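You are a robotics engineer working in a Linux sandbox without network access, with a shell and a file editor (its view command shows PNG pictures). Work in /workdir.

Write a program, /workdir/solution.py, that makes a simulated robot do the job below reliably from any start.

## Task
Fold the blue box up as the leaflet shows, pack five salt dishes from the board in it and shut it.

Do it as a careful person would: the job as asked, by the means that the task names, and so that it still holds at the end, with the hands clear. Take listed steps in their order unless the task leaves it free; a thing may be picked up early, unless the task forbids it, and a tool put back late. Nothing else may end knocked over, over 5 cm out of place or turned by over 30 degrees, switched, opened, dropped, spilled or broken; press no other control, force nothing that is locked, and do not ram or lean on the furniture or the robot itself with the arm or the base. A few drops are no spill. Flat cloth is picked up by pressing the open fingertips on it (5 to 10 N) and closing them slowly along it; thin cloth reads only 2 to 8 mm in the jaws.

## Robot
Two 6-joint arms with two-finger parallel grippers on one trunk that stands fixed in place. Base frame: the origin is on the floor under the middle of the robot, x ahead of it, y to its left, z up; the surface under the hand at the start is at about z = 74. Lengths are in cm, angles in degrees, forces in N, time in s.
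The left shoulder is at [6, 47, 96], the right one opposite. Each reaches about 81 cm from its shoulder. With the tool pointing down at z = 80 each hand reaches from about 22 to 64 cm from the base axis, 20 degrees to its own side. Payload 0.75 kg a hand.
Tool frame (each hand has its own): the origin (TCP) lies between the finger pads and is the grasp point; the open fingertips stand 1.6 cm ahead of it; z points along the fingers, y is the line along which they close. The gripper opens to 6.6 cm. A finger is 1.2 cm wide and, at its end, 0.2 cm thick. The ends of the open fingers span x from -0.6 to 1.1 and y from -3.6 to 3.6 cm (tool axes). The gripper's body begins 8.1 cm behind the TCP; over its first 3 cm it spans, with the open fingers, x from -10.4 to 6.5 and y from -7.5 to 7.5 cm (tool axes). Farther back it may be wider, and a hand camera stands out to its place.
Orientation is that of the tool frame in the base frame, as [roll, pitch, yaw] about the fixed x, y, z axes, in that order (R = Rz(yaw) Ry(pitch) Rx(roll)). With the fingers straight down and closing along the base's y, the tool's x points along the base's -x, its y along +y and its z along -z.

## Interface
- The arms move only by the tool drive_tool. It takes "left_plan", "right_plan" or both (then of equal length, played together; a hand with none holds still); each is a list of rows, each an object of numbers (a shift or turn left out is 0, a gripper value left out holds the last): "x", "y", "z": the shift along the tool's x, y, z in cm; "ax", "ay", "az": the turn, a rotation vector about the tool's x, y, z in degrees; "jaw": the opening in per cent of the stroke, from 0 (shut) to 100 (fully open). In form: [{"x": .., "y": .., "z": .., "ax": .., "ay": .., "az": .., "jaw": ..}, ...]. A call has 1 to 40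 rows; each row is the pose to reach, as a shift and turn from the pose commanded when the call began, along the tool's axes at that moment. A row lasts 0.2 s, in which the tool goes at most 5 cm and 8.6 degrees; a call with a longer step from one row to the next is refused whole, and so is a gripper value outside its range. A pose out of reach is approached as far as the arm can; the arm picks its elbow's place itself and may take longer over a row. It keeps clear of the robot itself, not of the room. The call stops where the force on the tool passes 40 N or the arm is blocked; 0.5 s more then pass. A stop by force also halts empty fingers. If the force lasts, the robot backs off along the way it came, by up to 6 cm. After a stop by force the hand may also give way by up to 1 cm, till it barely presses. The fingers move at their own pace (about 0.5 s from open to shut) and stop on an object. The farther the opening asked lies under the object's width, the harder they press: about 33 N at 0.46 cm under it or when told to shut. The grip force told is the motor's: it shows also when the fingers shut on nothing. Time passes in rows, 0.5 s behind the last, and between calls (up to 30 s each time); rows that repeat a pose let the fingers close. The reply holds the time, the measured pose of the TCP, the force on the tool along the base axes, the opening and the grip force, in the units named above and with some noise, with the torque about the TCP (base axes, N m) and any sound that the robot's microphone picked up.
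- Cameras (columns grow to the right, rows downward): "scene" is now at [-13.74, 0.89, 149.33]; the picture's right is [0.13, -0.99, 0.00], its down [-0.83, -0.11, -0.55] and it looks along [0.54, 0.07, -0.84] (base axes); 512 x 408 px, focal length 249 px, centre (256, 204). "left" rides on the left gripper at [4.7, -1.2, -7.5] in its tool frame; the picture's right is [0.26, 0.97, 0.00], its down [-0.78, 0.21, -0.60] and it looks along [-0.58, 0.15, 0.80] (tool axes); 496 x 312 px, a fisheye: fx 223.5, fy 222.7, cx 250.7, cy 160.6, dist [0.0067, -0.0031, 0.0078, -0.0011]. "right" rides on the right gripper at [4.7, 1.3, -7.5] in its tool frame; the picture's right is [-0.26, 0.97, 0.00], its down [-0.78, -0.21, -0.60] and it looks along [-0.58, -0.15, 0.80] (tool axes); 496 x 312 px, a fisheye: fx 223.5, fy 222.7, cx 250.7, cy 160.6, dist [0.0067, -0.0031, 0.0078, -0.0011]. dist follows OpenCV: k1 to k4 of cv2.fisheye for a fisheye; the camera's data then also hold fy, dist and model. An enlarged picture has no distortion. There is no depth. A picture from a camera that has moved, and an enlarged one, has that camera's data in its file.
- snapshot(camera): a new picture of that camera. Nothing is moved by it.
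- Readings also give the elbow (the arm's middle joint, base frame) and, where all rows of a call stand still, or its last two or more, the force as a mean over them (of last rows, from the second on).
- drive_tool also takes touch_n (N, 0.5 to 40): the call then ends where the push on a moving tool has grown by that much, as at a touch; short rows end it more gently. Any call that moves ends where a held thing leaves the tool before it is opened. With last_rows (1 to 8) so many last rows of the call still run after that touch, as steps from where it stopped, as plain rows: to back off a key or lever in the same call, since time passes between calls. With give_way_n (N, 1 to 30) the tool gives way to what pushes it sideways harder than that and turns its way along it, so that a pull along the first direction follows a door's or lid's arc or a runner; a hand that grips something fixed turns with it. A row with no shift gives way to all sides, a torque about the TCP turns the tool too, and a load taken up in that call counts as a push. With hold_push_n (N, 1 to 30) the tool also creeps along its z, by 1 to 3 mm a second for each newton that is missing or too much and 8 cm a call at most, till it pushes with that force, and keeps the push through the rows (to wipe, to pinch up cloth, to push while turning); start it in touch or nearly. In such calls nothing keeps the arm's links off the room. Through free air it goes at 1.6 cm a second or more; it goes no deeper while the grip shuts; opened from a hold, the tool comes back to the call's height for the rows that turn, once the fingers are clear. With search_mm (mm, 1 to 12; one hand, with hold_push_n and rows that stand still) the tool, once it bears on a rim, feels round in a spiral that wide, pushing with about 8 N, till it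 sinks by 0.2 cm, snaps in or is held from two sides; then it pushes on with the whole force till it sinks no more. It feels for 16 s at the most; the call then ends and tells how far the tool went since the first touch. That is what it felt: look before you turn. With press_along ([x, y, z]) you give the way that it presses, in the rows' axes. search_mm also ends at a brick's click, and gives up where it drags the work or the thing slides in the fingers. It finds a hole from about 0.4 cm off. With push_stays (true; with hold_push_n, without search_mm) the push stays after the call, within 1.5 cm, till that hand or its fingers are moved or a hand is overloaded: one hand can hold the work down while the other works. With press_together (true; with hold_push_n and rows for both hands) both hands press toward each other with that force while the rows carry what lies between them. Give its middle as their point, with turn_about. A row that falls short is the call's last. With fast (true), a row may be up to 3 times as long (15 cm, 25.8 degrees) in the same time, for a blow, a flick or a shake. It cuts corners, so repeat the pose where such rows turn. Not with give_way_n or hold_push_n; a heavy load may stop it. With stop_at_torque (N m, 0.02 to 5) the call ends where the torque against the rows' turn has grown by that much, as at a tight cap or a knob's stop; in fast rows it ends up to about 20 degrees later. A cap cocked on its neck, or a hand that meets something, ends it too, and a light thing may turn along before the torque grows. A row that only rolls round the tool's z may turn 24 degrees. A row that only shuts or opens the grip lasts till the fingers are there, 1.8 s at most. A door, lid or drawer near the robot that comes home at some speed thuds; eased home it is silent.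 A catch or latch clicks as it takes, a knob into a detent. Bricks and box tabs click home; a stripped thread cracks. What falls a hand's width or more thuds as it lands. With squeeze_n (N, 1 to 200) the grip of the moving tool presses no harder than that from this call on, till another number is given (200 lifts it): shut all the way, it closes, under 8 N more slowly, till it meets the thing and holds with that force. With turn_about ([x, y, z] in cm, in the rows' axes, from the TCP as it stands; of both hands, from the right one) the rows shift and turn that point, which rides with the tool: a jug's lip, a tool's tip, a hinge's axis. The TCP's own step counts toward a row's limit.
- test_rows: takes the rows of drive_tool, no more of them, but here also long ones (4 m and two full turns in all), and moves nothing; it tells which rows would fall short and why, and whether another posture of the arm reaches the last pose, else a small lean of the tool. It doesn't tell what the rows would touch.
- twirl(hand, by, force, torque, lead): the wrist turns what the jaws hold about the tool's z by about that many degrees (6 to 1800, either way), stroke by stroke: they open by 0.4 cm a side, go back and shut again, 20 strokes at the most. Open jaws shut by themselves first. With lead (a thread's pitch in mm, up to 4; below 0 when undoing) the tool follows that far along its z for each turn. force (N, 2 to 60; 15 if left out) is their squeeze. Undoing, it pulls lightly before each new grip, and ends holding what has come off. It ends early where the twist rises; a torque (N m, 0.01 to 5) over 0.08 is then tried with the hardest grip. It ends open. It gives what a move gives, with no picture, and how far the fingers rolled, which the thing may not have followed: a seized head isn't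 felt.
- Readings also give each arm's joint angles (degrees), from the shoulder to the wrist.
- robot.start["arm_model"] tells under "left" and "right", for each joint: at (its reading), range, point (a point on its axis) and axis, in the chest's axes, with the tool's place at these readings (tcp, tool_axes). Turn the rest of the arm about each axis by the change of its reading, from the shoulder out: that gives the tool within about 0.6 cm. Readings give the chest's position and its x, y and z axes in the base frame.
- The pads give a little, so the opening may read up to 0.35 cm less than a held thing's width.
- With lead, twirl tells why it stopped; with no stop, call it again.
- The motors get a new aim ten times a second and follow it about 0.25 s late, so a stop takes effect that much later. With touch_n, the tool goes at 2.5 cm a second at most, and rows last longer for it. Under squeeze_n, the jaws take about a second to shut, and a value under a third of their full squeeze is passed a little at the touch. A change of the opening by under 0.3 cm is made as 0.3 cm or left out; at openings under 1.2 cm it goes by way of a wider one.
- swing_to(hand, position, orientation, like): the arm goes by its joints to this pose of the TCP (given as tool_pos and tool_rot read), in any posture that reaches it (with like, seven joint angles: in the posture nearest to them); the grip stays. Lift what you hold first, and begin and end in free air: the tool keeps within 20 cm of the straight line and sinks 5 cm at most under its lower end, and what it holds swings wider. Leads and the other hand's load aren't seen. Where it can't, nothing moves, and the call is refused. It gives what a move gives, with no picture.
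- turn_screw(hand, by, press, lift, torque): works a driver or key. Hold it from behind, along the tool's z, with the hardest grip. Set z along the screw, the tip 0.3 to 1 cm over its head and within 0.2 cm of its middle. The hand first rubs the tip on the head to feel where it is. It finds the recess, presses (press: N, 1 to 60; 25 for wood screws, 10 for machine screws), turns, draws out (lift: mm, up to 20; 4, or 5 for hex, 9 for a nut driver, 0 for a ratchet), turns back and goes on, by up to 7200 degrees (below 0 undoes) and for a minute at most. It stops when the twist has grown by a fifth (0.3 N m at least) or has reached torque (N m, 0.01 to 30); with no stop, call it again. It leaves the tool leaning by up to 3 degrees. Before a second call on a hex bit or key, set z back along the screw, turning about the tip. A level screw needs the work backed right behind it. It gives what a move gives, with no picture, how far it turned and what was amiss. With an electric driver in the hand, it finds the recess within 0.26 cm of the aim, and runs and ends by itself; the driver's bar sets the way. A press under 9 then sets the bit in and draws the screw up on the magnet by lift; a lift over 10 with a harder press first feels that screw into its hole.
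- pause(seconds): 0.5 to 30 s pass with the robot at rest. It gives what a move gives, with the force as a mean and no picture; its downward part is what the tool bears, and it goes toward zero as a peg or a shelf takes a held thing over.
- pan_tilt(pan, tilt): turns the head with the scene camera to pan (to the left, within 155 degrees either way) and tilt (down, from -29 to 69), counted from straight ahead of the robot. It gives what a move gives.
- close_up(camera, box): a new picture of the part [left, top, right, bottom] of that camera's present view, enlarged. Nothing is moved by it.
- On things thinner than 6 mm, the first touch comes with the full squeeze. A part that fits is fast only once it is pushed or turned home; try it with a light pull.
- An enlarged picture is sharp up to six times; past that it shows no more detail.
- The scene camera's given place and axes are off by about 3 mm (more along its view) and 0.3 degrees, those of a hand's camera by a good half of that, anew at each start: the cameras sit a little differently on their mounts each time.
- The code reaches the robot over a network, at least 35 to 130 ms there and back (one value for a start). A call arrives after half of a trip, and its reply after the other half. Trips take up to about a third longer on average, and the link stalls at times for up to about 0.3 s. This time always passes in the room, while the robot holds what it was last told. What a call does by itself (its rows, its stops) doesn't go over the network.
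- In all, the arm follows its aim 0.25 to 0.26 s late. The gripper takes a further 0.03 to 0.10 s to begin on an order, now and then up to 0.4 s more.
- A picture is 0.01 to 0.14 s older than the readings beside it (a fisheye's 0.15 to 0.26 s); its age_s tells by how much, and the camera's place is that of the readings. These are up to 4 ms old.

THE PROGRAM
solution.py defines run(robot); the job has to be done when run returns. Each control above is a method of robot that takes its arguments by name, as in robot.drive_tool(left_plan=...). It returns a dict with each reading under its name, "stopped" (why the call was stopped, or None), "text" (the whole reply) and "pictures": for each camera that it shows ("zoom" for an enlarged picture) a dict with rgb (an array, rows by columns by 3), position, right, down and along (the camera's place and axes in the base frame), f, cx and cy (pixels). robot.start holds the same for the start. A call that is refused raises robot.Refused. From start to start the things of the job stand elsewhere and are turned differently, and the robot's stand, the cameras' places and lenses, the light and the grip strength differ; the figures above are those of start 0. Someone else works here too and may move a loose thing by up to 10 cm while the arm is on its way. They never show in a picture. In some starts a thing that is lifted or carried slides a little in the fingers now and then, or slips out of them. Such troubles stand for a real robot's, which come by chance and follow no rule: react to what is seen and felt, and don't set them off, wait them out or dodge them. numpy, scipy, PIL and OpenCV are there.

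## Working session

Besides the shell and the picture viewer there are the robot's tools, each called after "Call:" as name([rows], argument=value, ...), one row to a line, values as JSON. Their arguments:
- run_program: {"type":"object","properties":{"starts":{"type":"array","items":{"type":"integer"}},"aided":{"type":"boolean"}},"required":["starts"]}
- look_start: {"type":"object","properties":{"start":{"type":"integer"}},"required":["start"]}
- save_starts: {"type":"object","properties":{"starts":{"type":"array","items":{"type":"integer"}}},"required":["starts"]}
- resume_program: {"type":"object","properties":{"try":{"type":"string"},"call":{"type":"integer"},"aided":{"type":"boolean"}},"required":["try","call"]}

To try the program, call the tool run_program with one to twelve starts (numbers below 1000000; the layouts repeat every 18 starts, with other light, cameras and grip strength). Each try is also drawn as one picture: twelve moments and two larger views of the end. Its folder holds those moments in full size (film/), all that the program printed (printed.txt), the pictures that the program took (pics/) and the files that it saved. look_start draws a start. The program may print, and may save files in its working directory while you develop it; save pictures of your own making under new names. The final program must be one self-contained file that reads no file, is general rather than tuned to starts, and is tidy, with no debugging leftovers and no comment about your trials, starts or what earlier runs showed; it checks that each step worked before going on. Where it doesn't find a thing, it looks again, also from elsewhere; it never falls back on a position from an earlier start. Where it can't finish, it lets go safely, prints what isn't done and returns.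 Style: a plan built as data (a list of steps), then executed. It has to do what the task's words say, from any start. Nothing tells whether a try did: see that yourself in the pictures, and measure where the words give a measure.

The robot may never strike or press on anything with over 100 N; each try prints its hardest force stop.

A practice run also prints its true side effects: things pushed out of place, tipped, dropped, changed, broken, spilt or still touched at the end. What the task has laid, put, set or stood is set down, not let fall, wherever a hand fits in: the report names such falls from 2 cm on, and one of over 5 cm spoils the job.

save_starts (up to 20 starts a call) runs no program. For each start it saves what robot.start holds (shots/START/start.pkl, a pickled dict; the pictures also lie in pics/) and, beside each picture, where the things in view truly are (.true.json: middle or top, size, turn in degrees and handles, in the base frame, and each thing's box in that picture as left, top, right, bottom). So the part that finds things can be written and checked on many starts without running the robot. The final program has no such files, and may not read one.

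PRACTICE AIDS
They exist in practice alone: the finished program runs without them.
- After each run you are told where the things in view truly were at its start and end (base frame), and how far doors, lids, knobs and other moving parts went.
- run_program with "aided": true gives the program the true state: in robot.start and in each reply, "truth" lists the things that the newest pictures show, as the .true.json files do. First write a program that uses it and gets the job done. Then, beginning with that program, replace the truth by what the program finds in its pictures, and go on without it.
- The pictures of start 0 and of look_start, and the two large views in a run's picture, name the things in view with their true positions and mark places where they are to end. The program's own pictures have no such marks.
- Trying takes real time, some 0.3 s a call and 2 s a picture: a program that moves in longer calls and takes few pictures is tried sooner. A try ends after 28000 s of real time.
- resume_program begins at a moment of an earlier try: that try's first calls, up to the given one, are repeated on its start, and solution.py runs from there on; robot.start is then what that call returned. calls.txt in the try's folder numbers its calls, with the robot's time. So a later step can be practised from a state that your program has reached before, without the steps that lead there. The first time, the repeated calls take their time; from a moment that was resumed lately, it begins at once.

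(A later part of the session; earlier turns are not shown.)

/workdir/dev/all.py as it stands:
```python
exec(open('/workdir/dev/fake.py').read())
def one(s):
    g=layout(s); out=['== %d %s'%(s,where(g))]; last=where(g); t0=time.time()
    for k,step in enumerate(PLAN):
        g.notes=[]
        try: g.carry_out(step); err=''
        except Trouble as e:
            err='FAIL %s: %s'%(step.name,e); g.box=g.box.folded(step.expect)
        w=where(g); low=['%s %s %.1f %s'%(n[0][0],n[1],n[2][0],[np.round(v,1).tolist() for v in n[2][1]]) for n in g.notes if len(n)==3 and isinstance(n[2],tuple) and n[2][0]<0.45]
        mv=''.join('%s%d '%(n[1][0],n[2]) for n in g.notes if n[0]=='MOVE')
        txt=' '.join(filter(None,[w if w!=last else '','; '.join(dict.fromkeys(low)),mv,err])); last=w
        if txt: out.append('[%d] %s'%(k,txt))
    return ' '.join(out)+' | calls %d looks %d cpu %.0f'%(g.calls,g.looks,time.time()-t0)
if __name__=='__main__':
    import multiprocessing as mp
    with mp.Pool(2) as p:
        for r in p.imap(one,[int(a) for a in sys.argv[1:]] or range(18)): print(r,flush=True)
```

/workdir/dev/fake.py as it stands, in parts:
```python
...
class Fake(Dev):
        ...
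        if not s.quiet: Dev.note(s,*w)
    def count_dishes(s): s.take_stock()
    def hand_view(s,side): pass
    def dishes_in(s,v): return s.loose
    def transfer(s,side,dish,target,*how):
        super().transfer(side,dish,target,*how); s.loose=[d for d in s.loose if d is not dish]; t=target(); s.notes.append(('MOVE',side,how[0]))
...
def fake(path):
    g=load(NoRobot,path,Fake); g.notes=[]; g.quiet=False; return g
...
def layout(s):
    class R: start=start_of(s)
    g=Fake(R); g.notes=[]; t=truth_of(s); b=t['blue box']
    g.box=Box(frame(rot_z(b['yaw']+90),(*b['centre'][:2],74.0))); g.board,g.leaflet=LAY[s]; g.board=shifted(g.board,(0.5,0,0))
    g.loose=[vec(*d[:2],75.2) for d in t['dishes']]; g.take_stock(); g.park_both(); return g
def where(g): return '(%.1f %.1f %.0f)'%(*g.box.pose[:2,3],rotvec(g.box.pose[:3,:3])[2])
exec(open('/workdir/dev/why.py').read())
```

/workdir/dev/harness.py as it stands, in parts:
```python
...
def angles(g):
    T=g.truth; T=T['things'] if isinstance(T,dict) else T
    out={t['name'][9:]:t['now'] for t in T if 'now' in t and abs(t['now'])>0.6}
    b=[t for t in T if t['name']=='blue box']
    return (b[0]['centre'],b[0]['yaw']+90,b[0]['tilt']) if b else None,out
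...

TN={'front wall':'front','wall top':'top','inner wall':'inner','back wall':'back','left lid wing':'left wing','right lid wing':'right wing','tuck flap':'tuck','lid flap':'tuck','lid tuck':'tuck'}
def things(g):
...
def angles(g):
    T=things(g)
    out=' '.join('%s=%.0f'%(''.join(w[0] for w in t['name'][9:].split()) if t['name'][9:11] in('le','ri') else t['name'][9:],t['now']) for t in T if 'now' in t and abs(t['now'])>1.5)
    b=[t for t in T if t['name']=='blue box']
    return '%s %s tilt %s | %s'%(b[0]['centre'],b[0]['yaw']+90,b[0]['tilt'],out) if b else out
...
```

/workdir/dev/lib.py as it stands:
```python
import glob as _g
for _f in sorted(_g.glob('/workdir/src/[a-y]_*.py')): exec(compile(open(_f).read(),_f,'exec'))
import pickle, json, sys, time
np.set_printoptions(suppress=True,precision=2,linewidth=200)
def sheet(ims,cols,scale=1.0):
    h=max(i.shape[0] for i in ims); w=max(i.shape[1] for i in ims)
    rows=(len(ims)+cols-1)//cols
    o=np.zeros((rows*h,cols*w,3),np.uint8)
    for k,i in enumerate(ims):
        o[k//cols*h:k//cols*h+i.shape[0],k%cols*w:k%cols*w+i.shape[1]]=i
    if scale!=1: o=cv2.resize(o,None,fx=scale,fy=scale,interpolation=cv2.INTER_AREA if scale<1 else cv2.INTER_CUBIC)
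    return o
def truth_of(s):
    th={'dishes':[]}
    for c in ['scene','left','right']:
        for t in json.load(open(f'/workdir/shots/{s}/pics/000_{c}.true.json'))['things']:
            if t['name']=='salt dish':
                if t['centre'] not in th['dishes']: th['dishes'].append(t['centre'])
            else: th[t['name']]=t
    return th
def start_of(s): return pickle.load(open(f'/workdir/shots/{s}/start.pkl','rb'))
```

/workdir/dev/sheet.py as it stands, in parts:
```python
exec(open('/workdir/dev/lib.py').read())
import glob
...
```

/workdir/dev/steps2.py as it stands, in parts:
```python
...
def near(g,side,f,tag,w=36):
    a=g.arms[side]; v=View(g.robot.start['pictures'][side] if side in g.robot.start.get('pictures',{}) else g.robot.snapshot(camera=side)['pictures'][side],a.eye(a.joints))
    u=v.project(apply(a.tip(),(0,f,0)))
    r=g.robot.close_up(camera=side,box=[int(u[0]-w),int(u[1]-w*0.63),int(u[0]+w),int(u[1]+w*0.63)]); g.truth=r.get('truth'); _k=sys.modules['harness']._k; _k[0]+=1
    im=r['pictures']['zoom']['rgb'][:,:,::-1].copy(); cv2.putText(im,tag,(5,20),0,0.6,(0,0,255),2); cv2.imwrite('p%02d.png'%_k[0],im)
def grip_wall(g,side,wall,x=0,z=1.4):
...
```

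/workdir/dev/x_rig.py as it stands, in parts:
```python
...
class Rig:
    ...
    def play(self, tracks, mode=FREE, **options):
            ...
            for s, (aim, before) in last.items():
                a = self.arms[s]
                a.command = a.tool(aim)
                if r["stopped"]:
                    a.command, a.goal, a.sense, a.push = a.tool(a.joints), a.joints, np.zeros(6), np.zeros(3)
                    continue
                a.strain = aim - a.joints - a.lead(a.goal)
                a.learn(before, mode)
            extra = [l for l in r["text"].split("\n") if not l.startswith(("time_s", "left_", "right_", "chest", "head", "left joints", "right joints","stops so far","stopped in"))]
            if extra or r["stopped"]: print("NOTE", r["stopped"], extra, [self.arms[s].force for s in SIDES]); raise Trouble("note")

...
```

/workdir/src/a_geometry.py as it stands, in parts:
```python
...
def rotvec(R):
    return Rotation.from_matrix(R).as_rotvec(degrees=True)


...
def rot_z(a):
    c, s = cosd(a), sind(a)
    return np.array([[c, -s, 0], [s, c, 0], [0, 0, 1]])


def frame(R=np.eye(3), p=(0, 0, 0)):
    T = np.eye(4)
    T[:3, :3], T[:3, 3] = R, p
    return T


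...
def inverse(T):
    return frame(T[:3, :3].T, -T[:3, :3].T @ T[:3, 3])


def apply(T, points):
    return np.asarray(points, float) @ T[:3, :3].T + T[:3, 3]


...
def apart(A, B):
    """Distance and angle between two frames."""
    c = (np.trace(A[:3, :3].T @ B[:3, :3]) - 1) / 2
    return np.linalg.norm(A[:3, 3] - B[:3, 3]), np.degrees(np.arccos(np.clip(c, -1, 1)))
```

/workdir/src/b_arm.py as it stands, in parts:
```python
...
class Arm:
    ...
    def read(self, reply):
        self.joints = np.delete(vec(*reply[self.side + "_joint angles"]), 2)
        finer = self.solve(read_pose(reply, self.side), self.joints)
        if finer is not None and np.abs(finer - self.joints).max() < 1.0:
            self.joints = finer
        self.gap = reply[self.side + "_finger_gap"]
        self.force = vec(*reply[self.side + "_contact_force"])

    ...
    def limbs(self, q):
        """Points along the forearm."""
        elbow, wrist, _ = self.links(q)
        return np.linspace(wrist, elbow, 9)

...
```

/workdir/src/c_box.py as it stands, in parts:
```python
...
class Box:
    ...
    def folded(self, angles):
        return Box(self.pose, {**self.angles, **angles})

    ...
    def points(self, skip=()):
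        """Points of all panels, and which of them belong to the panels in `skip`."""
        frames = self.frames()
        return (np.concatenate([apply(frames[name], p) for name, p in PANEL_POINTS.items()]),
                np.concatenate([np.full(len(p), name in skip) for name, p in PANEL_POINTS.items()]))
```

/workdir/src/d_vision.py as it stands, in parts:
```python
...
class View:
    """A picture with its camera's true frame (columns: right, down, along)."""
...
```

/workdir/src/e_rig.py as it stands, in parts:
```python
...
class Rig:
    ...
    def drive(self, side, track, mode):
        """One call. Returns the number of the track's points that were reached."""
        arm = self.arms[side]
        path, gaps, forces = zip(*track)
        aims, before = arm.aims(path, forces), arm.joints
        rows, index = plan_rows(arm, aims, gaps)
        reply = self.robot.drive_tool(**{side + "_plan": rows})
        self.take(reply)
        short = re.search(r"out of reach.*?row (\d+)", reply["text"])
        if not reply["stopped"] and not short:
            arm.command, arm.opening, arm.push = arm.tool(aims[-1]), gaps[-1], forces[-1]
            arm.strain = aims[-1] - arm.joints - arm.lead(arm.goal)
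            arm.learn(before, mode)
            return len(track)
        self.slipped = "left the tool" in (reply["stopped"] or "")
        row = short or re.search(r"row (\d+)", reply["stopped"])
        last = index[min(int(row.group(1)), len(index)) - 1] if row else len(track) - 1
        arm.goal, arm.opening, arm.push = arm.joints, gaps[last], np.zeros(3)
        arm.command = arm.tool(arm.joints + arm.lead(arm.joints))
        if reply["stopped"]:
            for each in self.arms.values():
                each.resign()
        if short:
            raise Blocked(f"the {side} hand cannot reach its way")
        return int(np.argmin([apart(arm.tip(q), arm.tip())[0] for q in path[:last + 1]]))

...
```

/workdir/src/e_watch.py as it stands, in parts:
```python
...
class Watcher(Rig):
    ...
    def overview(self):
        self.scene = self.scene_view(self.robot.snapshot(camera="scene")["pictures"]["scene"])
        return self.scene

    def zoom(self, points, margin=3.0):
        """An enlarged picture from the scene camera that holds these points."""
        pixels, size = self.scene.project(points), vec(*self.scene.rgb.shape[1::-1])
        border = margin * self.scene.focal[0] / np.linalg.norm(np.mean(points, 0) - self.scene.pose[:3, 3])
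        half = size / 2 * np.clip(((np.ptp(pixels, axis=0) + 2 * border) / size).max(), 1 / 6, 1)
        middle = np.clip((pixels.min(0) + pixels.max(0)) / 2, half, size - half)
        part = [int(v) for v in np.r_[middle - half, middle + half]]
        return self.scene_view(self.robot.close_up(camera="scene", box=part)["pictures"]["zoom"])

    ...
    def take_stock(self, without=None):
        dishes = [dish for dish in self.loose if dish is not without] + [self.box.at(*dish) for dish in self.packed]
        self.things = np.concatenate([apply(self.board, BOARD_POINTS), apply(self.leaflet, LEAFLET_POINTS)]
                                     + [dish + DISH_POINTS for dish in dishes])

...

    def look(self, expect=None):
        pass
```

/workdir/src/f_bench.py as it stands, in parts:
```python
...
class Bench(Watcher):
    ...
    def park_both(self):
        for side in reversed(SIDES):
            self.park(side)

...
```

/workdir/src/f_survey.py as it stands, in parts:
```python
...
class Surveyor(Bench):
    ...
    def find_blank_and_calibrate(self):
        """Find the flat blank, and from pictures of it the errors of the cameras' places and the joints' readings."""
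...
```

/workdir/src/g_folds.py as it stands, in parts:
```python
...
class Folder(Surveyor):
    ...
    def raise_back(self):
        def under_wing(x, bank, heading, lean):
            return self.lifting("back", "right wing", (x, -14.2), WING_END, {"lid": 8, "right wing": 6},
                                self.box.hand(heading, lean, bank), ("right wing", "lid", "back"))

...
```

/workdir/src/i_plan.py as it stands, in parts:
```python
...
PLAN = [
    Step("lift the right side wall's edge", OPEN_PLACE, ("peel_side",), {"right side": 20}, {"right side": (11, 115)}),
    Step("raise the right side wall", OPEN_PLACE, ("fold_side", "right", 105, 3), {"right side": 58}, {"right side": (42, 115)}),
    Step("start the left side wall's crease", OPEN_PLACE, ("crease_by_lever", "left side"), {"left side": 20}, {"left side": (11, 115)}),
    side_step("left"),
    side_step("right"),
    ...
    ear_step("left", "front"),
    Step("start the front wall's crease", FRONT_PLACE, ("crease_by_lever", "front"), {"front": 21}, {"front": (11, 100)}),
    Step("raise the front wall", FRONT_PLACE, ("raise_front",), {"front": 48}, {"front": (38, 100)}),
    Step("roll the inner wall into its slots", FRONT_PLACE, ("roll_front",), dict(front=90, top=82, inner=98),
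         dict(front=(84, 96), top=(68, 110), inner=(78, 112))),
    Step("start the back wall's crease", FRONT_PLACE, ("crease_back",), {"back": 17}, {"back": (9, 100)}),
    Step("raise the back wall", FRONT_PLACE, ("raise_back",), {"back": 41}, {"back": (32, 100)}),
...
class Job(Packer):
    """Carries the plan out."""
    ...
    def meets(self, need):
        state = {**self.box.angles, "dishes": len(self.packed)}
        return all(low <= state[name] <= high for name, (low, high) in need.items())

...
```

```bash
cd /workdir; cat src/d_vision.py
```

```text
# ---------------------------------------------------------------- pictures

class View:
    """A picture with its camera's true frame (columns: right, down, along)."""

    def __init__(self, picture, pose):
        self.pose, self.rgb = pose, picture["rgb"]
        self.focal = vec(picture["f"], picture.get("fy", picture["f"]))
        self.centre = vec(picture["cx"], picture["cy"])
        self.dist = picture["dist"] if picture.get("model") == "fisheye" else None
        self.colour = self.rgb.astype(np.float32)
        self.blue = self.colour[..., 2] - self.colour[..., 0]
        self.hue = self.blue / (self.colour[..., 2] + self.colour[..., 0] + 12)
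        bright = self.colour.max(2) > 70
        self.card, self.ground = (self.hue > 0.13) & bright, (self.hue < -0.08) & bright

    def project(self, points, pose=None):
        local = apply(inverse(self.pose if pose is None else pose), points)
        if self.dist is None:
            return self.centre + self.focal * local[..., :2] / np.maximum(local[..., 2:], 1e-3)
        r = np.maximum(np.linalg.norm(local[..., :2], axis=-1, keepdims=True), 1e-9)
        t = np.arctan2(r, local[..., 2:])
        bent = t * (1 + sum(k * t ** (2 * i + 2) for i, k in enumerate(self.dist)))
        return self.centre + self.focal * local[..., :2] * bent / r

    def rays(self, pixels):
        m = (np.asarray(pixels, float) - self.centre) / self.focal
        if self.dist is None:
            local = np.concatenate([m, np.ones_like(m[..., :1])], -1)
        else:
            bent = t = np.maximum(np.linalg.norm(m, axis=-1, keepdims=True), 1e-9)
            for _ in range(4):
                t = bent / (1 + sum(k * t ** (2 * i + 2) for i, k in enumerate(self.dist)))
            local = np.concatenate([m / bent * np.sin(t), np.cos(t)], -1)
        return unit(local @ self.pose[:3, :3].T)

    def on_level(self, pixels, z):
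        rays, eye = self.rays(pixels), self.pose[:3, 3]
        return eye + rays * (z - eye[2]) / np.minimum(rays[..., 2:], -1e-3)

    def holds(self, pixels, margin=3):
        size = vec(*self.rgb.shape[1::-1])
        ok = np.all((pixels > margin) & (pixels < size - margin), axis=-1)
        if self.dist is not None:
            ok &= np.linalg.norm((pixels - self.centre) / self.focal, axis=-1) < 1.05
        return ok

    @staticmethod
    def sample(layer, pixels):
        return map_coordinates(layer, [pixels[..., 1] - 0.5, pixels[..., 0] - 0.5], order=1, mode="nearest")


def outline_samples(spacing=0.4):
    """Points along every panel's outline on the flat blank: panel, point, direction of the edge, way out."""
    rows = []
    for k, (_, _, _, outline) in enumerate(PANELS.values()):
        corners = np.array(outline, float)
        for a, b in zip(corners, np.roll(corners, -1, 0)):
            length, along = np.linalg.norm(b - a), unit(b - a)
            out = vec(-along[1], along[0])
            if cv2.pointPolygonTest(corners.astype(np.float32), tuple((a + b) / 2 + 0.02 * out), False) > 0:
                out = -out
            if length > 0.7:
                count = int(length / spacing)
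                for t in 0.2 + (length - 0.4) * (np.arange(count) + 0.5) / count:
                    rows.append([k, *(a + t * along), CARD / 2, *along, 0, *out, 0])
    rows = np.array(rows)
    return rows[:, 0].astype(int), rows[:, 1:4], rows[:, 4:7], rows[:, 7:10]


EDGE_PANEL, EDGE_POINT, EDGE_ALONG, EDGE_OUT = outline_samples()


def cast(frames, eye, rays):
    """How far each ray runs to each panel; infinite where it misses."""
    depth = np.full((len(frames), len(rays)), np.inf)
    for k, T in enumerate(frames):
        origin, way = apply(inverse(T), eye), rays @ T[:3, :3]
        for level in (0.0, CARD):
            t = (level - origin[2]) / np.where(np.abs(way[:, 2]) < 1e-9, 1e-9, way[:, 2])
            cell = np.floor(np.clip((origin[:2] + t[:, None] * way[:, :2] + (17, 19)) * GRID, 0,
                                    np.array(PANEL_MASKS.shape[1:]) - 1)).astype(int)
            hit = (t > 0) & PANEL_MASKS[k, cell[:, 0], cell[:, 1]]
            depth[k] = np.where(hit, np.minimum(depth[k], t), depth[k])
    return depth


def place(frames, panel, points):
    return np.einsum("nij,nj->ni", frames[panel, :3, :3], points) + frames[panel, :3, 3]


def visible_edges(box, view):
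    """The box's edge points that the view shows: panel, point on the blank, pixel, the way out in the picture,
    and the panel seen behind (-1 for none)."""
    frames, eye = np.array(list(box.frames().values())), view.pose[:3, 3]
    turn = frames[EDGE_PANEL, :3, :3]
    to_eye = np.einsum("nji,nj->ni", turn, eye - place(frames, EDGE_PANEL, EDGE_POINT))
    face = np.sign(to_eye[:, 2])
    points = EDGE_POINT + np.outer(np.where((to_eye * EDGE_OUT).sum(1) > 0, -face, face), Z_AXIS) * CARD / 2
    world = place(frames, EDGE_PANEL, points)
    pixels = view.project(world)
    along = unit(view.project(place(frames, EDGE_PANEL, points + 0.02 * EDGE_ALONG)) - pixels)
    normal = np.c_[-along[:, 1], along[:, 0]]
    inward = view.project(place(frames, EDGE_PANEL, EDGE_POINT - 0.3 * EDGE_OUT)) - pixels
    normal *= -np.sign((inward * normal).sum(1))[:, None]
    keep = np.flatnonzero(view.holds(pixels) & ((world - eye) @ view.pose[:3, 2] > 1))
    panel, points, pixels, normal = EDGE_PANEL[keep], points[keep], pixels[keep], normal[keep]
    distance = np.linalg.norm(world[keep] - eye, axis=1)
    depth = cast(frames, eye, view.rays(np.r_[pixels - normal, pixels + 2.5 * normal]))
    before, behind = depth[:, :len(keep)], depth[:, len(keep):]
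    before[panel, np.arange(len(keep))] = np.inf
    seen = (before.min(0) > distance - 0.35) & (behind.min(0) > distance - 0.6)
    behind = np.where(np.isinf(behind.min(0)), -1, behind.argmin(0))
    return panel[seen], points[seen], pixels[seen], normal[seen], behind[seen]


def match_outline(box, view, reach):
    """Where the box's outline against the background lies in the picture, within `reach` pixels of the model's."""
    panel, points, pixels, normal, behind = visible_edges(box, view)
    free = behind < 0
    panel, points, pixels, normal = panel[free], points[free], pixels[free], normal[free]
    steps = np.arange(-reach, reach + 0.1, 0.5)
    line = pixels[:, None] + normal[:, None] * steps[None, :, None]
    n = normal[:, None]
    drop = view.sample(view.blue, line - n) - view.sample(view.blue, line + n)
    drop *= (view.sample(view.hue, line - 2.5 * n) > 0.1) & (view.sample(view.hue, line + 2.5 * n) < -0.05)
    drop *= view.holds(line)
    best = (drop * (1 - 0.3 * np.abs(steps) / reach)).argmax(1)
    peak = drop[np.arange(len(best)), best]
    weight = np.clip(drop - 0.6 * peak[:, None], 0, None) * (np.abs(steps - steps[best][:, None]) < 2.5)
    shift = (weight * steps).sum(1) / np.maximum(weight.sum(1), 1e-9)
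    found = peak > 22
    return panel[found], points[found], (pixels + normal * shift[:, None])[found], normal[found]


def misfit(box, view, match, pose=None):
    panel, points, target, normal = match
    world = place(np.array(list(box.frames().values())), panel, points)
    return ((view.project(world, pose) - target) * normal).sum(1)


def locate_camera(box, view, reaches=(30, 20, 12, 7, 4, 3)):
    """Correct the view's frame so that the box's outline fits. Returns the matched edge points."""
    for reach in reaches:
        match = match_outline(box, view, reach)
        if len(match[0]) < 30:
            return None
        fit = least_squares(lambda x: np.r_[misfit(box, view, match, view.pose @ nudge(x)), 0.2 * x],
                            np.zeros(6), loss="soft_l1", f_scale=0.3 + reach / 10, max_nfev=15)
        view.pose = view.pose @ nudge(fit.x)
    good = np.abs(misfit(box, view, match)) < 0.8
    return tuple(m[good] for m in match) if good.sum() >= 60 and good.mean() > 0.7 else None


CELL, MAP_CORNER = 0.5, vec(0, -75)
MAP = np.stack(np.meshgrid(np.arange(0, 95, CELL), np.arange(-75, 55, CELL), indexing="ij"), -1)


def top_view(view, layer, z):
    """A layer of a picture laid out on the map of the level z, zero where the picture ends."""
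    pixels = view.project(np.dstack([MAP, np.full(MAP.shape[:2], z)]))
    return (view.sample(layer.astype(np.float32), pixels) * view.holds(pixels)).astype(np.float32)


def match_shape(evidence, inside, yaws, rim, allowed=1.0):
    """Where a shape covers the most evidence and the band around it the least: the mean evidence, and its frame."""
    u, v = np.meshgrid(*[np.arange(-30, 30, CELL)] * 2, indexing="ij")
    padded, best = np.pad(evidence, len(u) // 2), (-np.inf, None)
    for yaw in yaws:
        shape = inside(cosd(yaw) * u + sind(yaw) * v, cosd(yaw) * v - sind(yaw) * u).astype(np.float32)
        band = cv2.dilate(shape, np.ones((2 * rim + 1,) * 2)) - shape
        template = shape / shape.sum() - band / band.sum()
        score = cv2.matchTemplate(padded, template, cv2.TM_CCORR)[:-1, :-1] * allowed
        cell = np.unravel_index(score.argmax(), score.shape)
        if score[cell] > best[0]:
            best = score[cell], frame(rot_z(yaw), (*MAP[cell], 0))
    return best


def find_blank(view, table):
    """The flat blank, roughly."""
    def blank(x, y):
        return np.any([on_panel(name, np.c_[x.ravel(), y.ravel()]) for name in PANELS], 0).reshape(x.shape)

    score, pose = match_shape(top_view(view, view.card * 1.0 - view.ground, table + CARD), blank, range(-90, 90, 2), 3)
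    return Box(shifted(pose, table * Z_AXIS)) if score > 0.7 else None


DISH_COUNT, DISH_RADIUS, DISH_HEIGHT = 5, 2.05, 2.4
BOARD_SIZE, LEAFLET_WIDTH, LEAFLET_SLOPE = vec(16, 25, 1.2), 42.0, 0.25
DISH_POINTS = np.array([(DISH_RADIUS * cosd(a), DISH_RADIUS * sind(a), z) for a in range(0, 360, 20) for z in (1.2, DISH_HEIGHT)])
BOARD_POINTS = block(-BOARD_SIZE[0] / 2, BOARD_SIZE[0] / 2, -BOARD_SIZE[1] / 2, BOARD_SIZE[1] / 2, 0, 0, 0.9)
LEAFLET_POINTS = np.array([(LEAFLET_SLOPE * z, y * LEAFLET_WIDTH, z) for y in np.linspace(-0.5, 0.5, 30) for z in range(0, 40, 2)])


def dish_blobs(view):
    """The outlines of the green things in a picture."""
    red, green, blue = np.moveaxis(np.log(view.colour + 4), 2, 0)
    cool, pure = green - red, 2 * green - red - blue
    mask = ((cool > np.percentile(cool[view.ground], 75) + 0.16) & (pure > 0.15) & (green > 3.6)).astype(np.uint8)
    outlines = cv2.findContours(cv2.morphologyEx(mask, cv2.MORPH_CLOSE, np.ones((3, 3))), cv2.RETR_EXTERNAL,
                                cv2.CHAIN_APPROX_NONE)[0]
    return [outline for outline in outlines if len(outline) > 12]


def dish_at(view, outline, level):
    """The middle of the underside of a dish with this outline that stands on this level; None if it is no dish."""
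    hull = cv2.convexHull(outline)
    moments = cv2.moments(view.on_level(hull[:, 0] + 0.5, level + 0.72 * DISH_HEIGHT)[:, :2].astype(np.float32))
    if 0.6 < moments["m00"] / (np.pi * DISH_RADIUS ** 2) < 1.6:
        return vec(moments["m10"] / moments["m00"], moments["m01"] / moments["m00"], level)


def find_board(view, table, dishes):
    """The frame of the board's top: a dark oblong under the dishes."""
    darkness = top_view(view, 3 - np.log(view.colour[..., 1] + 10), table + BOARD_SIZE[2])
    near = np.linalg.norm(MAP - np.median(dishes, 0)[:2], axis=2)
    darkness = np.clip(darkness - np.median(darkness[near < 8]), -0.5, 0.1)
    _, pose = match_shape(darkness, lambda x, y: (abs(x) < BOARD_SIZE[0] / 2) & (abs(y) < BOARD_SIZE[1] / 2),
                          range(0, 180, 2), 2, near < 7)
    return shifted(pose, (table + BOARD_SIZE[2]) * Z_AXIS)


def find_leaflet(view, table):
    """The frame of the leaflet's lower edge: where the table's colour ends."""
    hue = top_view(view, view.hue, table)
    plain = np.median(hue[(hue < -0.08) & (MAP[..., 0] > 25) & (MAP[..., 0] < 55) & (np.abs(MAP[..., 1] + 20) < 35)])
    pale = np.clip((hue - plain) / 0.12, 0, 1) * (cv2.dilate(hue, np.ones((5, 5))) < 0.13)
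    _, pose = match_shape(pale.astype(np.float32), lambda x, y: (x > 0) & (x < 6) & (abs(y) < LEAFLET_WIDTH / 2), range(-40, 40, 2), 4,
                          (MAP[..., 0] > 45) & (MAP[..., 0] < 76) & (np.abs(MAP[..., 1] + 10) < 25))
    return shifted(pose, table * Z_AXIS)


def calibrate(box, arms, scene_error, shots):
    """Fit the blank's place, the arms' joint offsets and the cameras' mounts to pictures of the flat blank.
    A shot is (side or None for the scene camera, readings or the given camera frame, view, match)."""
    def unpack(x):
        for k, side in enumerate(SIDES):
            arms[side].offset, arms[side].mount = x[10 + 12 * k:16 + 12 * k], x[16 + 12 * k:22 + 12 * k]
        return Box(box.pose @ frame(rot_z(x[3]), x[:3])), x[4:10]

    weights = []
    for _, _, view, match in shots:
        slope = np.array([misfit(box, view, match, view.pose @ nudge(d)) - misfit(box, view, match)
                          for d in 0.01 * np.eye(6)]) / 0.01
        spread = np.linalg.inv(slope @ slope.T + 1e-3 * np.eye(6)) * 0.7 ** 2
        weights.append(np.linalg.inv(np.linalg.cholesky(spread + np.diag([0.03] * 3 + [0.08] * 3) ** 2)))
    prior = np.r_[50, 50, 0.15, 50, 0.3, 0.3, 0.5, [0.3] * 3, np.tile([1.5, 1, 1.5, 4, 4, 4] + [0.18] * 6, 2)]

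    def errors(x):
        moved, error = unpack(x)
        out = []
        for (side, given, view, _), weight in zip(shots, weights):
            eye = given @ nudge(error) if side is None else arms[side].eye(given)
            step = inverse(inverse(box.pose) @ view.pose) @ inverse(moved.pose) @ eye
            out.append(weight @ np.r_[step[:3, 3], rotvec(step[:3, :3])])
        return np.r_[np.concatenate(out), x / prior]

    fit = least_squares(errors, np.zeros(34), loss="soft_l1", f_scale=2.0, x_scale=np.minimum(prior, 1))
    moved, scene_error[:] = unpack(fit.x)
    return moved, np.sqrt((fit.fun[:6 * len(shots)].reshape(-1, 6) ** 2).mean(1))
```

```bash
cd /workdir; cat dev/why.py; cat > dev/h2.py <<'EOF'
exec(open('/workdir/dev/lib.py').read())
import builtins,os,traceback
_log=open('log.txt','w')
def print(*a,**k): builtins.print(*a,file=_log,flush=True)
def things(r):
    T=r.get('truth') or []; return T['things'] if isinstance(T,dict) else T
class Counted:
    def __init__(s,robot,n=0): s.r=robot;s.n=n;s.start=robot.start;s.Refused=robot.Refused;s.T={};s.pics=[];s.dishes=[]
    def __getattr__(s,k):
        f=getattr(s.r,k)
        def call(**kw):
            s.n+=1; r=s.last=f(**kw)
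            if k in('snapshot','close_up'):
                s.T.update({t['name']:t for t in things(r)}); s.dishes=[t for t in things(r) if t['name']=='salt dish']
            extra=[l.replace('heard: ','')[:60] for l in r['text'].split('\n') if k in('drive_tool','pause') and not l.startswith(("time_s","left_","right_","chest","head","left joints","right joints","stops so far","stopped in"))]
            if extra or r['stopped']: print('  NOTE',s.n,(r['stopped'] or '')[:70],*extra)
            return r
        return call
TN={'front wall':'front','wall top':'top','inner wall':'inner','back wall':'back','left lid wing':'left wing','right lid wing':'right wing','lid flap':'tuck'}
def short(n): return ''.join(w[0] for w in n.split()) if ' ' in n else n
def where(g,b=None): b=b or g.box; return '(%.1f %.1f %.0f)'%(*b.pose[:2,3],rotvec(b.pose[:3,:3])[2])
def true_angles(T): return {TN.get(n[9:],n[9:]):t['now'] for n,t in T.items() if 'now' in t and n.startswith('blue box')}
def true_pose(T,table):
    P=[];Q=[]
    for n,t in T.items():
        loc={'':(0,0),'left side':(0,HALF_Y),'right side':(0,-HALF_Y),'front':(-HALF_X,0),'back':(HALF_X,0)}.get(TN.get(n[9:],n[9:])) if n.startswith('blue box') else None
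        if loc is not None: P.append(loc); Q.append((t.get('pivot') or t['centre'])[:2])
    if len(P)<2: return None
    P=np.array(P,float);Q=np.array(Q);a=P-P.mean(0);b=Q-Q.mean(0)
    R=rot_z(np.degrees(np.arctan2((a[:,0]*b[:,1]-a[:,1]*b[:,0]).sum(),(a*b).sum()))); p=Q.mean(0)-R[:2,:2]@P.mean(0)
    return frame(R,(*p,table))
def pack_view(v): return dict(rgb=v.rgb,f=v.focal[0],fy=v.focal[1],cx=v.centre[0],cy=v.centre[1],model='fisheye' if v.dist is not None else None,dist=v.dist),v.pose
_k=[0]
class Dev(Job):
    cheat=True; verbose=False; record=True; held=False; mag=3.5; focus=(2,0,2); stepname=''
    def note(s,*w):
        if s.verbose or w[0] not in SIDES or w[2][0]<0.45:
            print('  ',*[('%.1f %s'%(x[0],[v if isinstance(v,str) else np.round(v,1).tolist() if not (isinstance(v,tuple) and isinstance(v[0],str)) else v for v in x[1]]) if isinstance(x,tuple) else x) for x in w])
    def save(s,name=None):
        d={k:v for k,v in s.__dict__.items() if k not in ('robot','scene','cheat','verbose','held','record','focus','mag') and not callable(v)}
        d['scene_packed']=(dict(pack_view(s.scene)[0],rgb=np.zeros(s.scene.rgb.shape[:2]+(0,))),s.scene.pose)
        pickle.dump((d,s.robot.n),open((name or 'c%d'%s.robot.n)+'.pkl','wb'))
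    def changes(s,A):
        t=' '.join('%s=%.0f'%(short(n),A[n]) for n in CREASES if n in A and abs(A[n]-s.shown.get(n,0))>2.5)
        s.shown.update({n:A[n] for n in A if abs(A[n]-s.shown.get(n,0))>2.5}); return t
    def peek(s,tag='',side=None,cam=None):
        s.robot.T={}; v=s.zoom(s.box.at(*s.focus)[None],57/s.mag/1.0*0.9)
        if cam: v=s.hand_view(cam)
        _k[0]+=1; im=v.rgb[:,:,::-1].copy(); cv2.putText(im,'[%d] %s'%(s.robot.n,tag),(5,20),0,0.6,(0,0,255),2); cv2.imwrite('p%02d.png'%_k[0],im)
        txt='  [%d] p%d %s %s'%(s.robot.n,_k[0],tag,s.changes(true_angles(s.robot.T)))
        if side: a=s.arms[side]; txt+=' tip %s F %s gap %.2f'%(apply(inverse(s.box.pose),a.tip()[:3,3]),a.force.round(),a.gap)
        print(txt)
    def check(s,side):
        if s.held: s.peek('held',side=side)
    def track_box(s,views,expect):
        T=s.robot.T; prior=s.box; A=true_angles(T); pose=true_pose(T,s.table); mine=None
        if pose is not None:
            if not hasattr(s,'fudge'): s.fudge=s.box.pose[:2,3]-pose[:2,3]
            pose[:2,3]+=s.fudge
        true=Box(prior.pose if pose is None else pose,{**prior.angles,**(expect or {}),**A})
        if s.record:
            pickle.dump(dict(views=[pack_view(v) for v in views],prior=(prior.pose,prior.angles),expect=expect,true=(true.pose,true.angles),known=list(A),T=T,step=s.stepname,
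                hands=[(a.tip(),a.gap,a.limbs(a.joints+a.offset)) for a in s.arms.values()],things=(s.board,s.leaflet,s.loose,s.packed)),open('d%04d.pkl'%s.robot.n,'wb'))
        err=''
        if s.cheat: s.box=true
        else:
            t0=time.process_time(); super().track_box(views,expect); s.cpu=getattr(s,'cpu',0)+time.process_time()-t0
            if T:
                d,a=apart(s.box.pose,true.pose)
                err=' '.join((['pose %.2f %.1f'%(d,a)] if d>0.25 or a>1.2 else [])+['%s %.0f/%.0f'%(short(n),s.box.angles[n],A[n]) for n in A if abs(s.box.angles[n]-A[n])>5])
                err=err and ' ERR '+err
        show=true if T else s.box
        d,a=apart(prior.pose,show.pose); txt=(where(s,show)+' ' if d>0.5 or a>2.5 else '')+s.changes(A if T else s.box.angles)+err
        if T.get('blue box',{}).get('tilt',0)>2: txt+=' TILT %d'%T['blue box']['tilt']
        if txt: print('  [%d]'%s.robot.n,txt)
    def look(s,expect=None):
        s.robot.T={}; super().look(expect)
    def carry_out(s,step):
        s.stepname=step.name
        if not s.meets(step.need): s.save('s%02d'%PLAN.index(step)); print('%d. %s c%d'%(PLAN.index(step),step.name,s.robot.n))
        super().carry_out(step)
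    def count_dishes(s):
        super().count_dishes(); true=np.array([t['centre'][:2] for t in s.robot.dishes]).reshape(-1,2)
        mine=np.array([d[:2] for d in s.loose]+[s.box.at(*d)[:2] for d in s.packed]).reshape(-1,2)
        err=cdist(mine,true-0+getattr(s,'fudge',0)).min(1).round(1) if len(true) and len(mine) else ''
        txt='   dishes loose %d packed %s err %s'%(len(s.loose),np.round([p[:2] for p in s.packed],1).tolist(),err)
        if txt[:20]!=getattr(s,'dtxt',''): print(txt)
        s.dtxt=txt[:20]
    def survey(s):
        super().survey(); print('   box',where(s),'board',s.board[:2,3],rotvec(s.board[:3,:3])[2].round(),'leaflet',s.leaflet[:2,3],rotvec(s.leaflet[:3,:3])[2].round(),len(s.loose))
def load(robot,path,cls=None):
    g=(cls or Dev).__new__(cls or Dev)
    o,n=pickle.load(open(_g.glob('/workdir/runs/%s*/%s.pkl'%tuple(path.split('/')))[0],'rb'))
    p,pose=o.pop('scene_packed'); g.scene=View(dict(p,rgb=np.zeros(p['rgb'].shape[:2]+(3,),np.uint8)),pose)
    g.__dict__.update(o); g.robot=Counted(robot,n); g.shown=dict(g.box.angles)
    return g
def fresh(robot,cls=None):
    c=Counted(robot); g=(cls or Dev)(c); g.shown={}; return g
EOF
python3 - <<'EOF'
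import re
p='/workdir/src/e_watch.py'; s=open(p).read()
s=s[:s.index("    def look(self, expect=None):")]+'''    def look(self, expect=None):
        """See where the box lies and how it is folded; `expect` are the angles that the last step should have left."""
        card = np.r_[self.box.points()[0], self.box.folded(expect or {}).points()[0]]
        views = [self.zoom(card)]
        near = [side for side, arm in self.arms.items() if cdist(card, [arm.tip()[:3, 3]]).min() < 14]
        self.track_box(views + [self.hand_view(side) for side in near], expect)

    def track_box(self, views, expect):
        pass
'''
open(p,'w').write(s)
p='/workdir/src/i_plan.py'; s=open(p).read()
s+='''
    def work_through(self, plan):
        """Do the steps in their order; where one fails, let go and tell what is left."""
        todo = list(plan)
        try:
            self.find_blank_and_calibrate()
            self.survey()
            while todo:
                self.carry_out(todo[0])
                todo.pop(0)
        except (Trouble, self.robot.Refused) as trouble:
            print(f"Stopped: {trouble}. Not done: {'; '.join(dict.fromkeys(step.name for step in todo))}.")
        self.park_both()


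def run(robot):
    Job(robot).work_through(PLAN)
'''
open(p,'w').write(s)
p='/workdir/dev/fake.py'; s=open(p).read()
s=s.replace("def where(g): return '(%.1f %.1f %.0f)'%(*g.box.pose[:2,3],rotvec(g.box.pose[:3,:3])[2])\n","")
s=s.replace("    def count_dishes(s): s.take_stock()\n","    def count_dishes(s): s.take_stock()\n    def carry_out(s,step): Job.carry_out(s,step)\n    verbose=True\n")
open(p,'w').write(s)
EOF
cat > dev/x1.py <<'EOF'
def job(g):
    g.work_through(PLAN)
EOF
cat > dev/log.py <<'EOF'
import sys,glob
for a in sys.argv[1:] or ['']:
    r=sorted(glob.glob('/workdir/runs/%s*'%a))[-1]; print(r.split('/')[-1])
    t=open(r+'/log.txt').read().replace('\n   ',' | ').replace('\n  ',' | '); print(t[-7000:])
EOF
export OMP_NUM_THREADS=1 OPENBLAS_NUM_THREADS=1; python3 dev/all.py 8; df -h /workdir | tail -1; du -sh runs
```

```text
def why(g,side,ways,other=None,touched=()):
    arm=g.arms[side]
    for k,way in enumerate(ways):
        q=arm.joints_for(way.pose)
        if q is None: print(k,'no IK'); continue
        limbs, points = arm.limbs(q), apply(way.pose, hand_points(way.gap))
        d=dict(ease=1.5*arm.ease(q),plate=np.maximum(points[:, 0] - PLATE_EDGE, points[:, 2] - PLATE_TOP).min() - 0.7,table=points[-len(BODY):, 2].min() - g.table)
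        d['things']=np.min(hand_distance(way.pose, way.gap, g.things))
        if other is not None:
            d['other']=np.min(hand_distance(way.pose, way.gap, other[0])); d['olimb']=np.min(hand_distance(way.pose, way.gap, other[1])) - LINK_RADIUS
        if way.box is not None:
            card, meant = way.box.points(touched); fingers, body = hand_distance(way.pose, way.gap, card)
            d['body']=body.min(); d['fing']=fingers[~meant].min()+(1.0 if touched else 0)
        bad={k:round(float(v),1) for k,v in d.items() if v<1}
        if bad: print(k,q.round(),bad)
class Spy(Exception): pass
def spy(g,fn,*a,variants=None,nth=0):
    """show why the nth choose of a step fails"""
    real=g.choose; n=[0]
    def choose(side,make,vs,other=None,enough=1.0):
        if n[0]<nth: n[0]+=1; return real(side,make,vs,other,enough)
        vs=list(vs)
        for v in (variants or vs[:1]):
            s=make(*v); print('variant',v); why(g,side,all_ways(s),other,s.touched)
        raise Spy
    g.choose=choose
    try: fn(*a)
    except Spy: pass
    del g.choose
== 8 (35.4 -13.8 4) [0] (35.0 -17.0 2) [9] (35.8 -15.0 8) [15] (35.5 -13.5 -88) [18] r41  [19] l0 r34  [20] l34  [21] l0 l34  [22] l26  | calls 278 looks 76 cpu 12
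/dev/vda        252G  4.9G   77G   6% /
3.4G	runs
```

Call:
run_program(starts=[8], aided=true)

```text
start 8: the program ran to its end; ended at 1218 s after 718 calls; force stops 1, the hardest at 40 N; side effects: none; picture: runs/086_start8/film.png
truly, at the start (base frame, cm): blue box middle [35.4, -13.8, 74.1], turned -86.0 degrees; salt dish middle [46.4, 22.6, 76.4], turned -100.0 degrees; blue box inside top [35.6, -13.8, 74.3], turned -86.0 degrees; salt dish middle [33.2, 17.3, 76.4], turned -100.0 degrees; salt dish middle [38.5, 24.0, 76.4], turned -100.0 degrees; salt dish middle [41.1, 15.8, 76.4], turned -100.0 degrees; salt dish middle [30.6, 25.5, 76.4], turned -100.0 degrees; board middle [37.8, 20.3, 74.6], turned -100.0 degrees; blue box left side middle [34.2, 1.3, 74.1], turned to 0.0 degrees (shut 90.0, open 0.0); blue box left back ear middle [42.3, 1.9, 74.1], turned to 0.0 degrees (shut 90.0, open 0.0); blue box left front ear middle [26.0, 0.6, 74.1], turned to 0.0 degrees (shut 90.0, open 0.0); blue box back wall middle [43.5, -13.1, 74.1], turned to -0.0 degrees (shut 90.0, open 0.0); blue box front wall middle [27.3, -14.4, 74.1], turned to -0.0 degrees (shut 90.0, open 0.0); blue box wall top middle [25.0, -14.6, 74.1], turned to -0.0 degrees (shut 90.0, open 0.0); blue box inner wall middle [22.8, -14.8, 74.1], turned to 0.0 degrees (shut 90.0, open 0.0); blue box left lid wing middle [50.3, 1.6, 74.1], turned to 0.0 degrees (shut 90.0, open 0.0)
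truly, at the end (base frame, cm): blue box middle [35.0, -13.2, 74.1], turned -178.0 degrees; salt dish middle [43.4, -15.6, 75.5], turned 166.0 degrees; blue box inside top [35.0, -13.3, 74.3], turned -178.0 degrees; salt dish middle [35.1, -16.1, 75.5], turned -131.0 degrees; salt dish middle [27.1, -16.4, 75.5], turned -174.0 degrees; salt dish middle [38.6, -11.4, 75.5], turned -175.0 degrees; salt dish middle [43.4, -15.8, 77.7], turned 132.0 degrees; blue box lid flap middle [35.5, -26.5, 87.7], turned to 64.9 degrees (shut 90.0, open 0.0); orange t-shirt middle [56.4, 48.2, 77.2], its own corners (two of the hem, then the upper outer ends) [[55.9, 56.1, 74.1], [56.9, 48.9, 74.1], [46.6, 43.2, 74.1], [64.1, 53.7, 74.1]], the middle of its top edge [54.2, 39.8, 74.5], 21% lying open; blue box lid middle [35.4, -25.0, 81.5], turned to 29.7 degrees (shut 90.0, open 0.0); blue box right lid wing middle [22.7, -24.3, 82.3], turned to 89.6 degrees (shut 90.0, open 0.0); blue box left lid wing middle [48.1, -23.4, 82.3], turned to 89.2 degrees (shut 90.0, open 0.0); blue box back wall middle [35.3, -20.9, 75.3], turned to 34.4 degrees (shut 90.0, open 0.0); board middle [37.8, 20.3, 74.6], turned -100.0 degrees; blue box left back ear middle [46.2, -18.8, 76.1], turned to 84.0 degrees (shut 90.0, open 0.0); blue box right back ear middle [24.3, -19.4, 76.1], turned to 89.8 degrees (shut 90.0, open 0.0)
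truly, parts that move: blue box left side turns from 90 (shut) to 0 (open) degrees: 0 at the start, 0 to 159 on the way, 89.6 at the end; blue box left back ear turns from 90 (shut) to 0 (open) degrees: 0 at the start, -73.9 to 142 on the way, 84 at the end; blue box left front ear turns from 90 (shut) to 0 (open) degrees: 0 at the start, -73.9 to 145.6 on the way, 89.5 at the end; blue box back wall turns from 90 (shut) to 0 (open) degrees: -0 at the start, -0.2 to 82.6 on the way, 34.4 at the end; blue box front wall turns from 90 (shut) to 0 (open) degrees: -0 at the start, -0 to 90.6 on the way, 89.2 at the end; blue box wall top turns from 90 (shut) to 0 (open) degrees: -0 at the start, -0 to 98.5 on the way, 84.1 at the end; blue box inner wall turns from 90 (shut) to 0 (open) degrees: 0 at the start, 0 to 105.2 on the way, 94.8 at the end; blue box left lid wing turns from 90 (shut) to 0 (open) degrees: 0 at the start, 0 to 150.2 on the way, 89.2 at the end
```

```bash
cd /workdir; python3 dev/log.py
```

```text
086_start8
   calibrated [5, 6] [0.47 0.5  0.71 0.33 0.47 0.49 0.39 0.38 0.42 0.5  0.68 0.18] [ 35.56 -13.85  74.1 ] [ 0.29 -0.23  0.42  0.29 -0.04 -0.31] | box (35.6 -13.9 5) board [37.5 20. ] 80.0 leaflet [ 75. -12.] 12.0 5
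0. lift the right side wall's edge c47 | [59] (35.5 -16.8 4)  | [96] rs=18
1. raise the right side wall c96 | [112] rs=54
2. start the left side wall's crease c112 | [142] ls=20
3. stand the left side wall up c142 | NOTE 161 stopped in row 4 (left hand): the force on the tool passed its limit a | [170] ls=95 lfe=-42 lbe=-42
4. stand the right side wall up c170 | [196] rs=95 rfe=-44 rbe=-44
5. turn the right back ear in c196 | [223] rs=92 rbe=90
6. turn the right front ear in c223 | [240] rfe=72 | [257] rs=90 rfe=88
7. turn the left back ear in c257 | [272] (34.1 -16.0 4) ls=91 lbe=57 | [285] (31.8 -15.2 -5) lbe=82
8. turn the left front ear in c285 | [296] (35.4 -17.1 -2)  | [309] (36.6 -16.3 4) lfe=86
9. start the front wall's crease c309 | [321] (35.3 -14.3 5)  | [349] front=24
10. raise the front wall c349 | [374] front=50
11. roll the inner wall into its slots c374 | NOTE 412 stopped in row 13 (right hand): the held thing left the tool; the comm click, click | [420] front=89 top=81 inner=98 lfe=90
12. start the back wall's crease c420 | [436] back=17
13. raise the back wall c436 | [450] (35.0 -13.1 5)  | [460] back=42 lbe=85
14. crease the lid c460 | [474] back=46 lid=33
15. fold the lid's right wing c474 | [510] rw=90
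16. fold the lid's left wing c510 | [516] back=49 | [536] top=84 inner=95 lw=89
17. fold the lid's flap c536 | [552] lid=28 | [562] tuck=65
18. pack dish 1 c562 | dishes loose 5 packed [] err [0.3 0.3 0.4 0.3 0.4] | [583] back=34 | dishes loose 4 packed [[2.5, 8.0]] err [0.3 0.4 0.3 0.4 0. ]
19. pack dish 2 c584 | trouble a dish is not held | dishes loose 3 packed [[2.4, 8.0]] err [0.3 0.3 0.5 0.1] | dishes loose 4 packed [[2.4, 8.0]] err [0.3 0.3 0.4 0.4 0. ] | dishes loose 3 packed [[2.8, -0.1], [2.5, 7.9]] err [0.3 0.4 0.3 0.  0. ]
20. pack dish 3 c617 | dishes loose 2 packed [[2.8, -8.1], [2.8, -0.1], [2.5, 8.0]] err [0.4 0.3 0.  0.  0. ]
21. pack dish 4 c636 | dishes loose 1 packed [[2.8, -8.1], [2.8, -0.0]] err [0.4 0.  0.1] | dishes loose 0 packed [[3.0, -8.1], [2.8, -0.1], [-1.8, 3.5]] err [0.1 0.1 0.1] | trouble no hand reaches both a dish and a free place in the box | trouble no hand reaches both a dish and a free place in the box | trouble no hand reaches both a dish and a free place in the box | trouble no hand reaches both a dish and a free place in the box
Stopped: no hand reaches both a dish and a free place in the box. Not done: pack dish 4; pack dish 5; shut the lid.
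```

View /workdir/runs/086_start8/film.png

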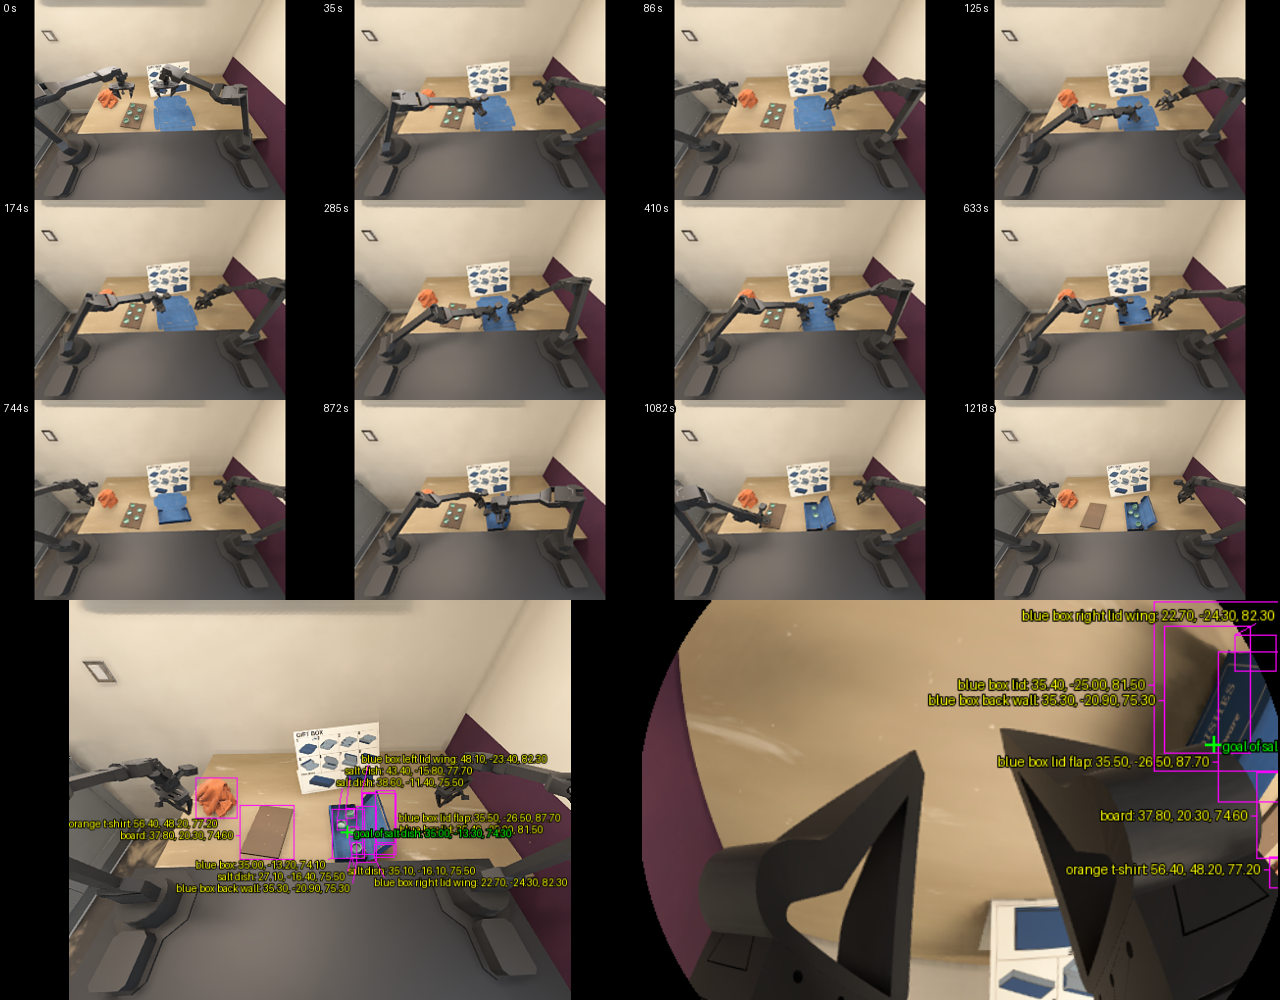

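```bash
cd /workdir/runs/086_start8; ls -la --time-style=full-iso log.txt s00.pkl s18.pkl film.png calls.txt| cut -c30-; ls pics | wc -l; ls pics | tail -30; du -sh .; awk '{print $2,$3,$4}' calls.txt | tail -5; grep -c snapshot calls.txt; grep -c close_up calls.txt; grep -c drive calls.txt; grep -c pause calls.txt
```

```text
352 1970-01-01 00:00:00.000000000 +0000 calls.txt
270 1970-01-01 00:00:00.000000000 +0000 film.png
675 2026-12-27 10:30:23.378493460 +0000 log.txt
307 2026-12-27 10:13:28.752236006 +0000 s00.pkl
109 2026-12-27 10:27:46.457996165 +0000 s18.pkl
460
752_zoom.json
752_zoom.png
753_zoom.json
753_zoom.png
754_zoom.json
754_zoom.png
755_zoom.json
755_zoom.png
756_zoom.json
756_zoom.png
758_zoom.json
758_zoom.png
761_right.json
761_right.png
767_zoom.json
767_zoom.png
769_right.json
769_right.png
771_zoom.json
771_zoom.png
772_zoom.json
772_zoom.png
773_zoom.json
773_zoom.png
774_zoom.json
774_zoom.png
775_zoom.json
775_zoom.png
776_zoom.json
776_zoom.png
148M	.
1216.2 s close_up
1216.8 s close_up
1216.9 s close_up
1217.5 s close_up
1217.6 s close_up
119
108
353
138
```

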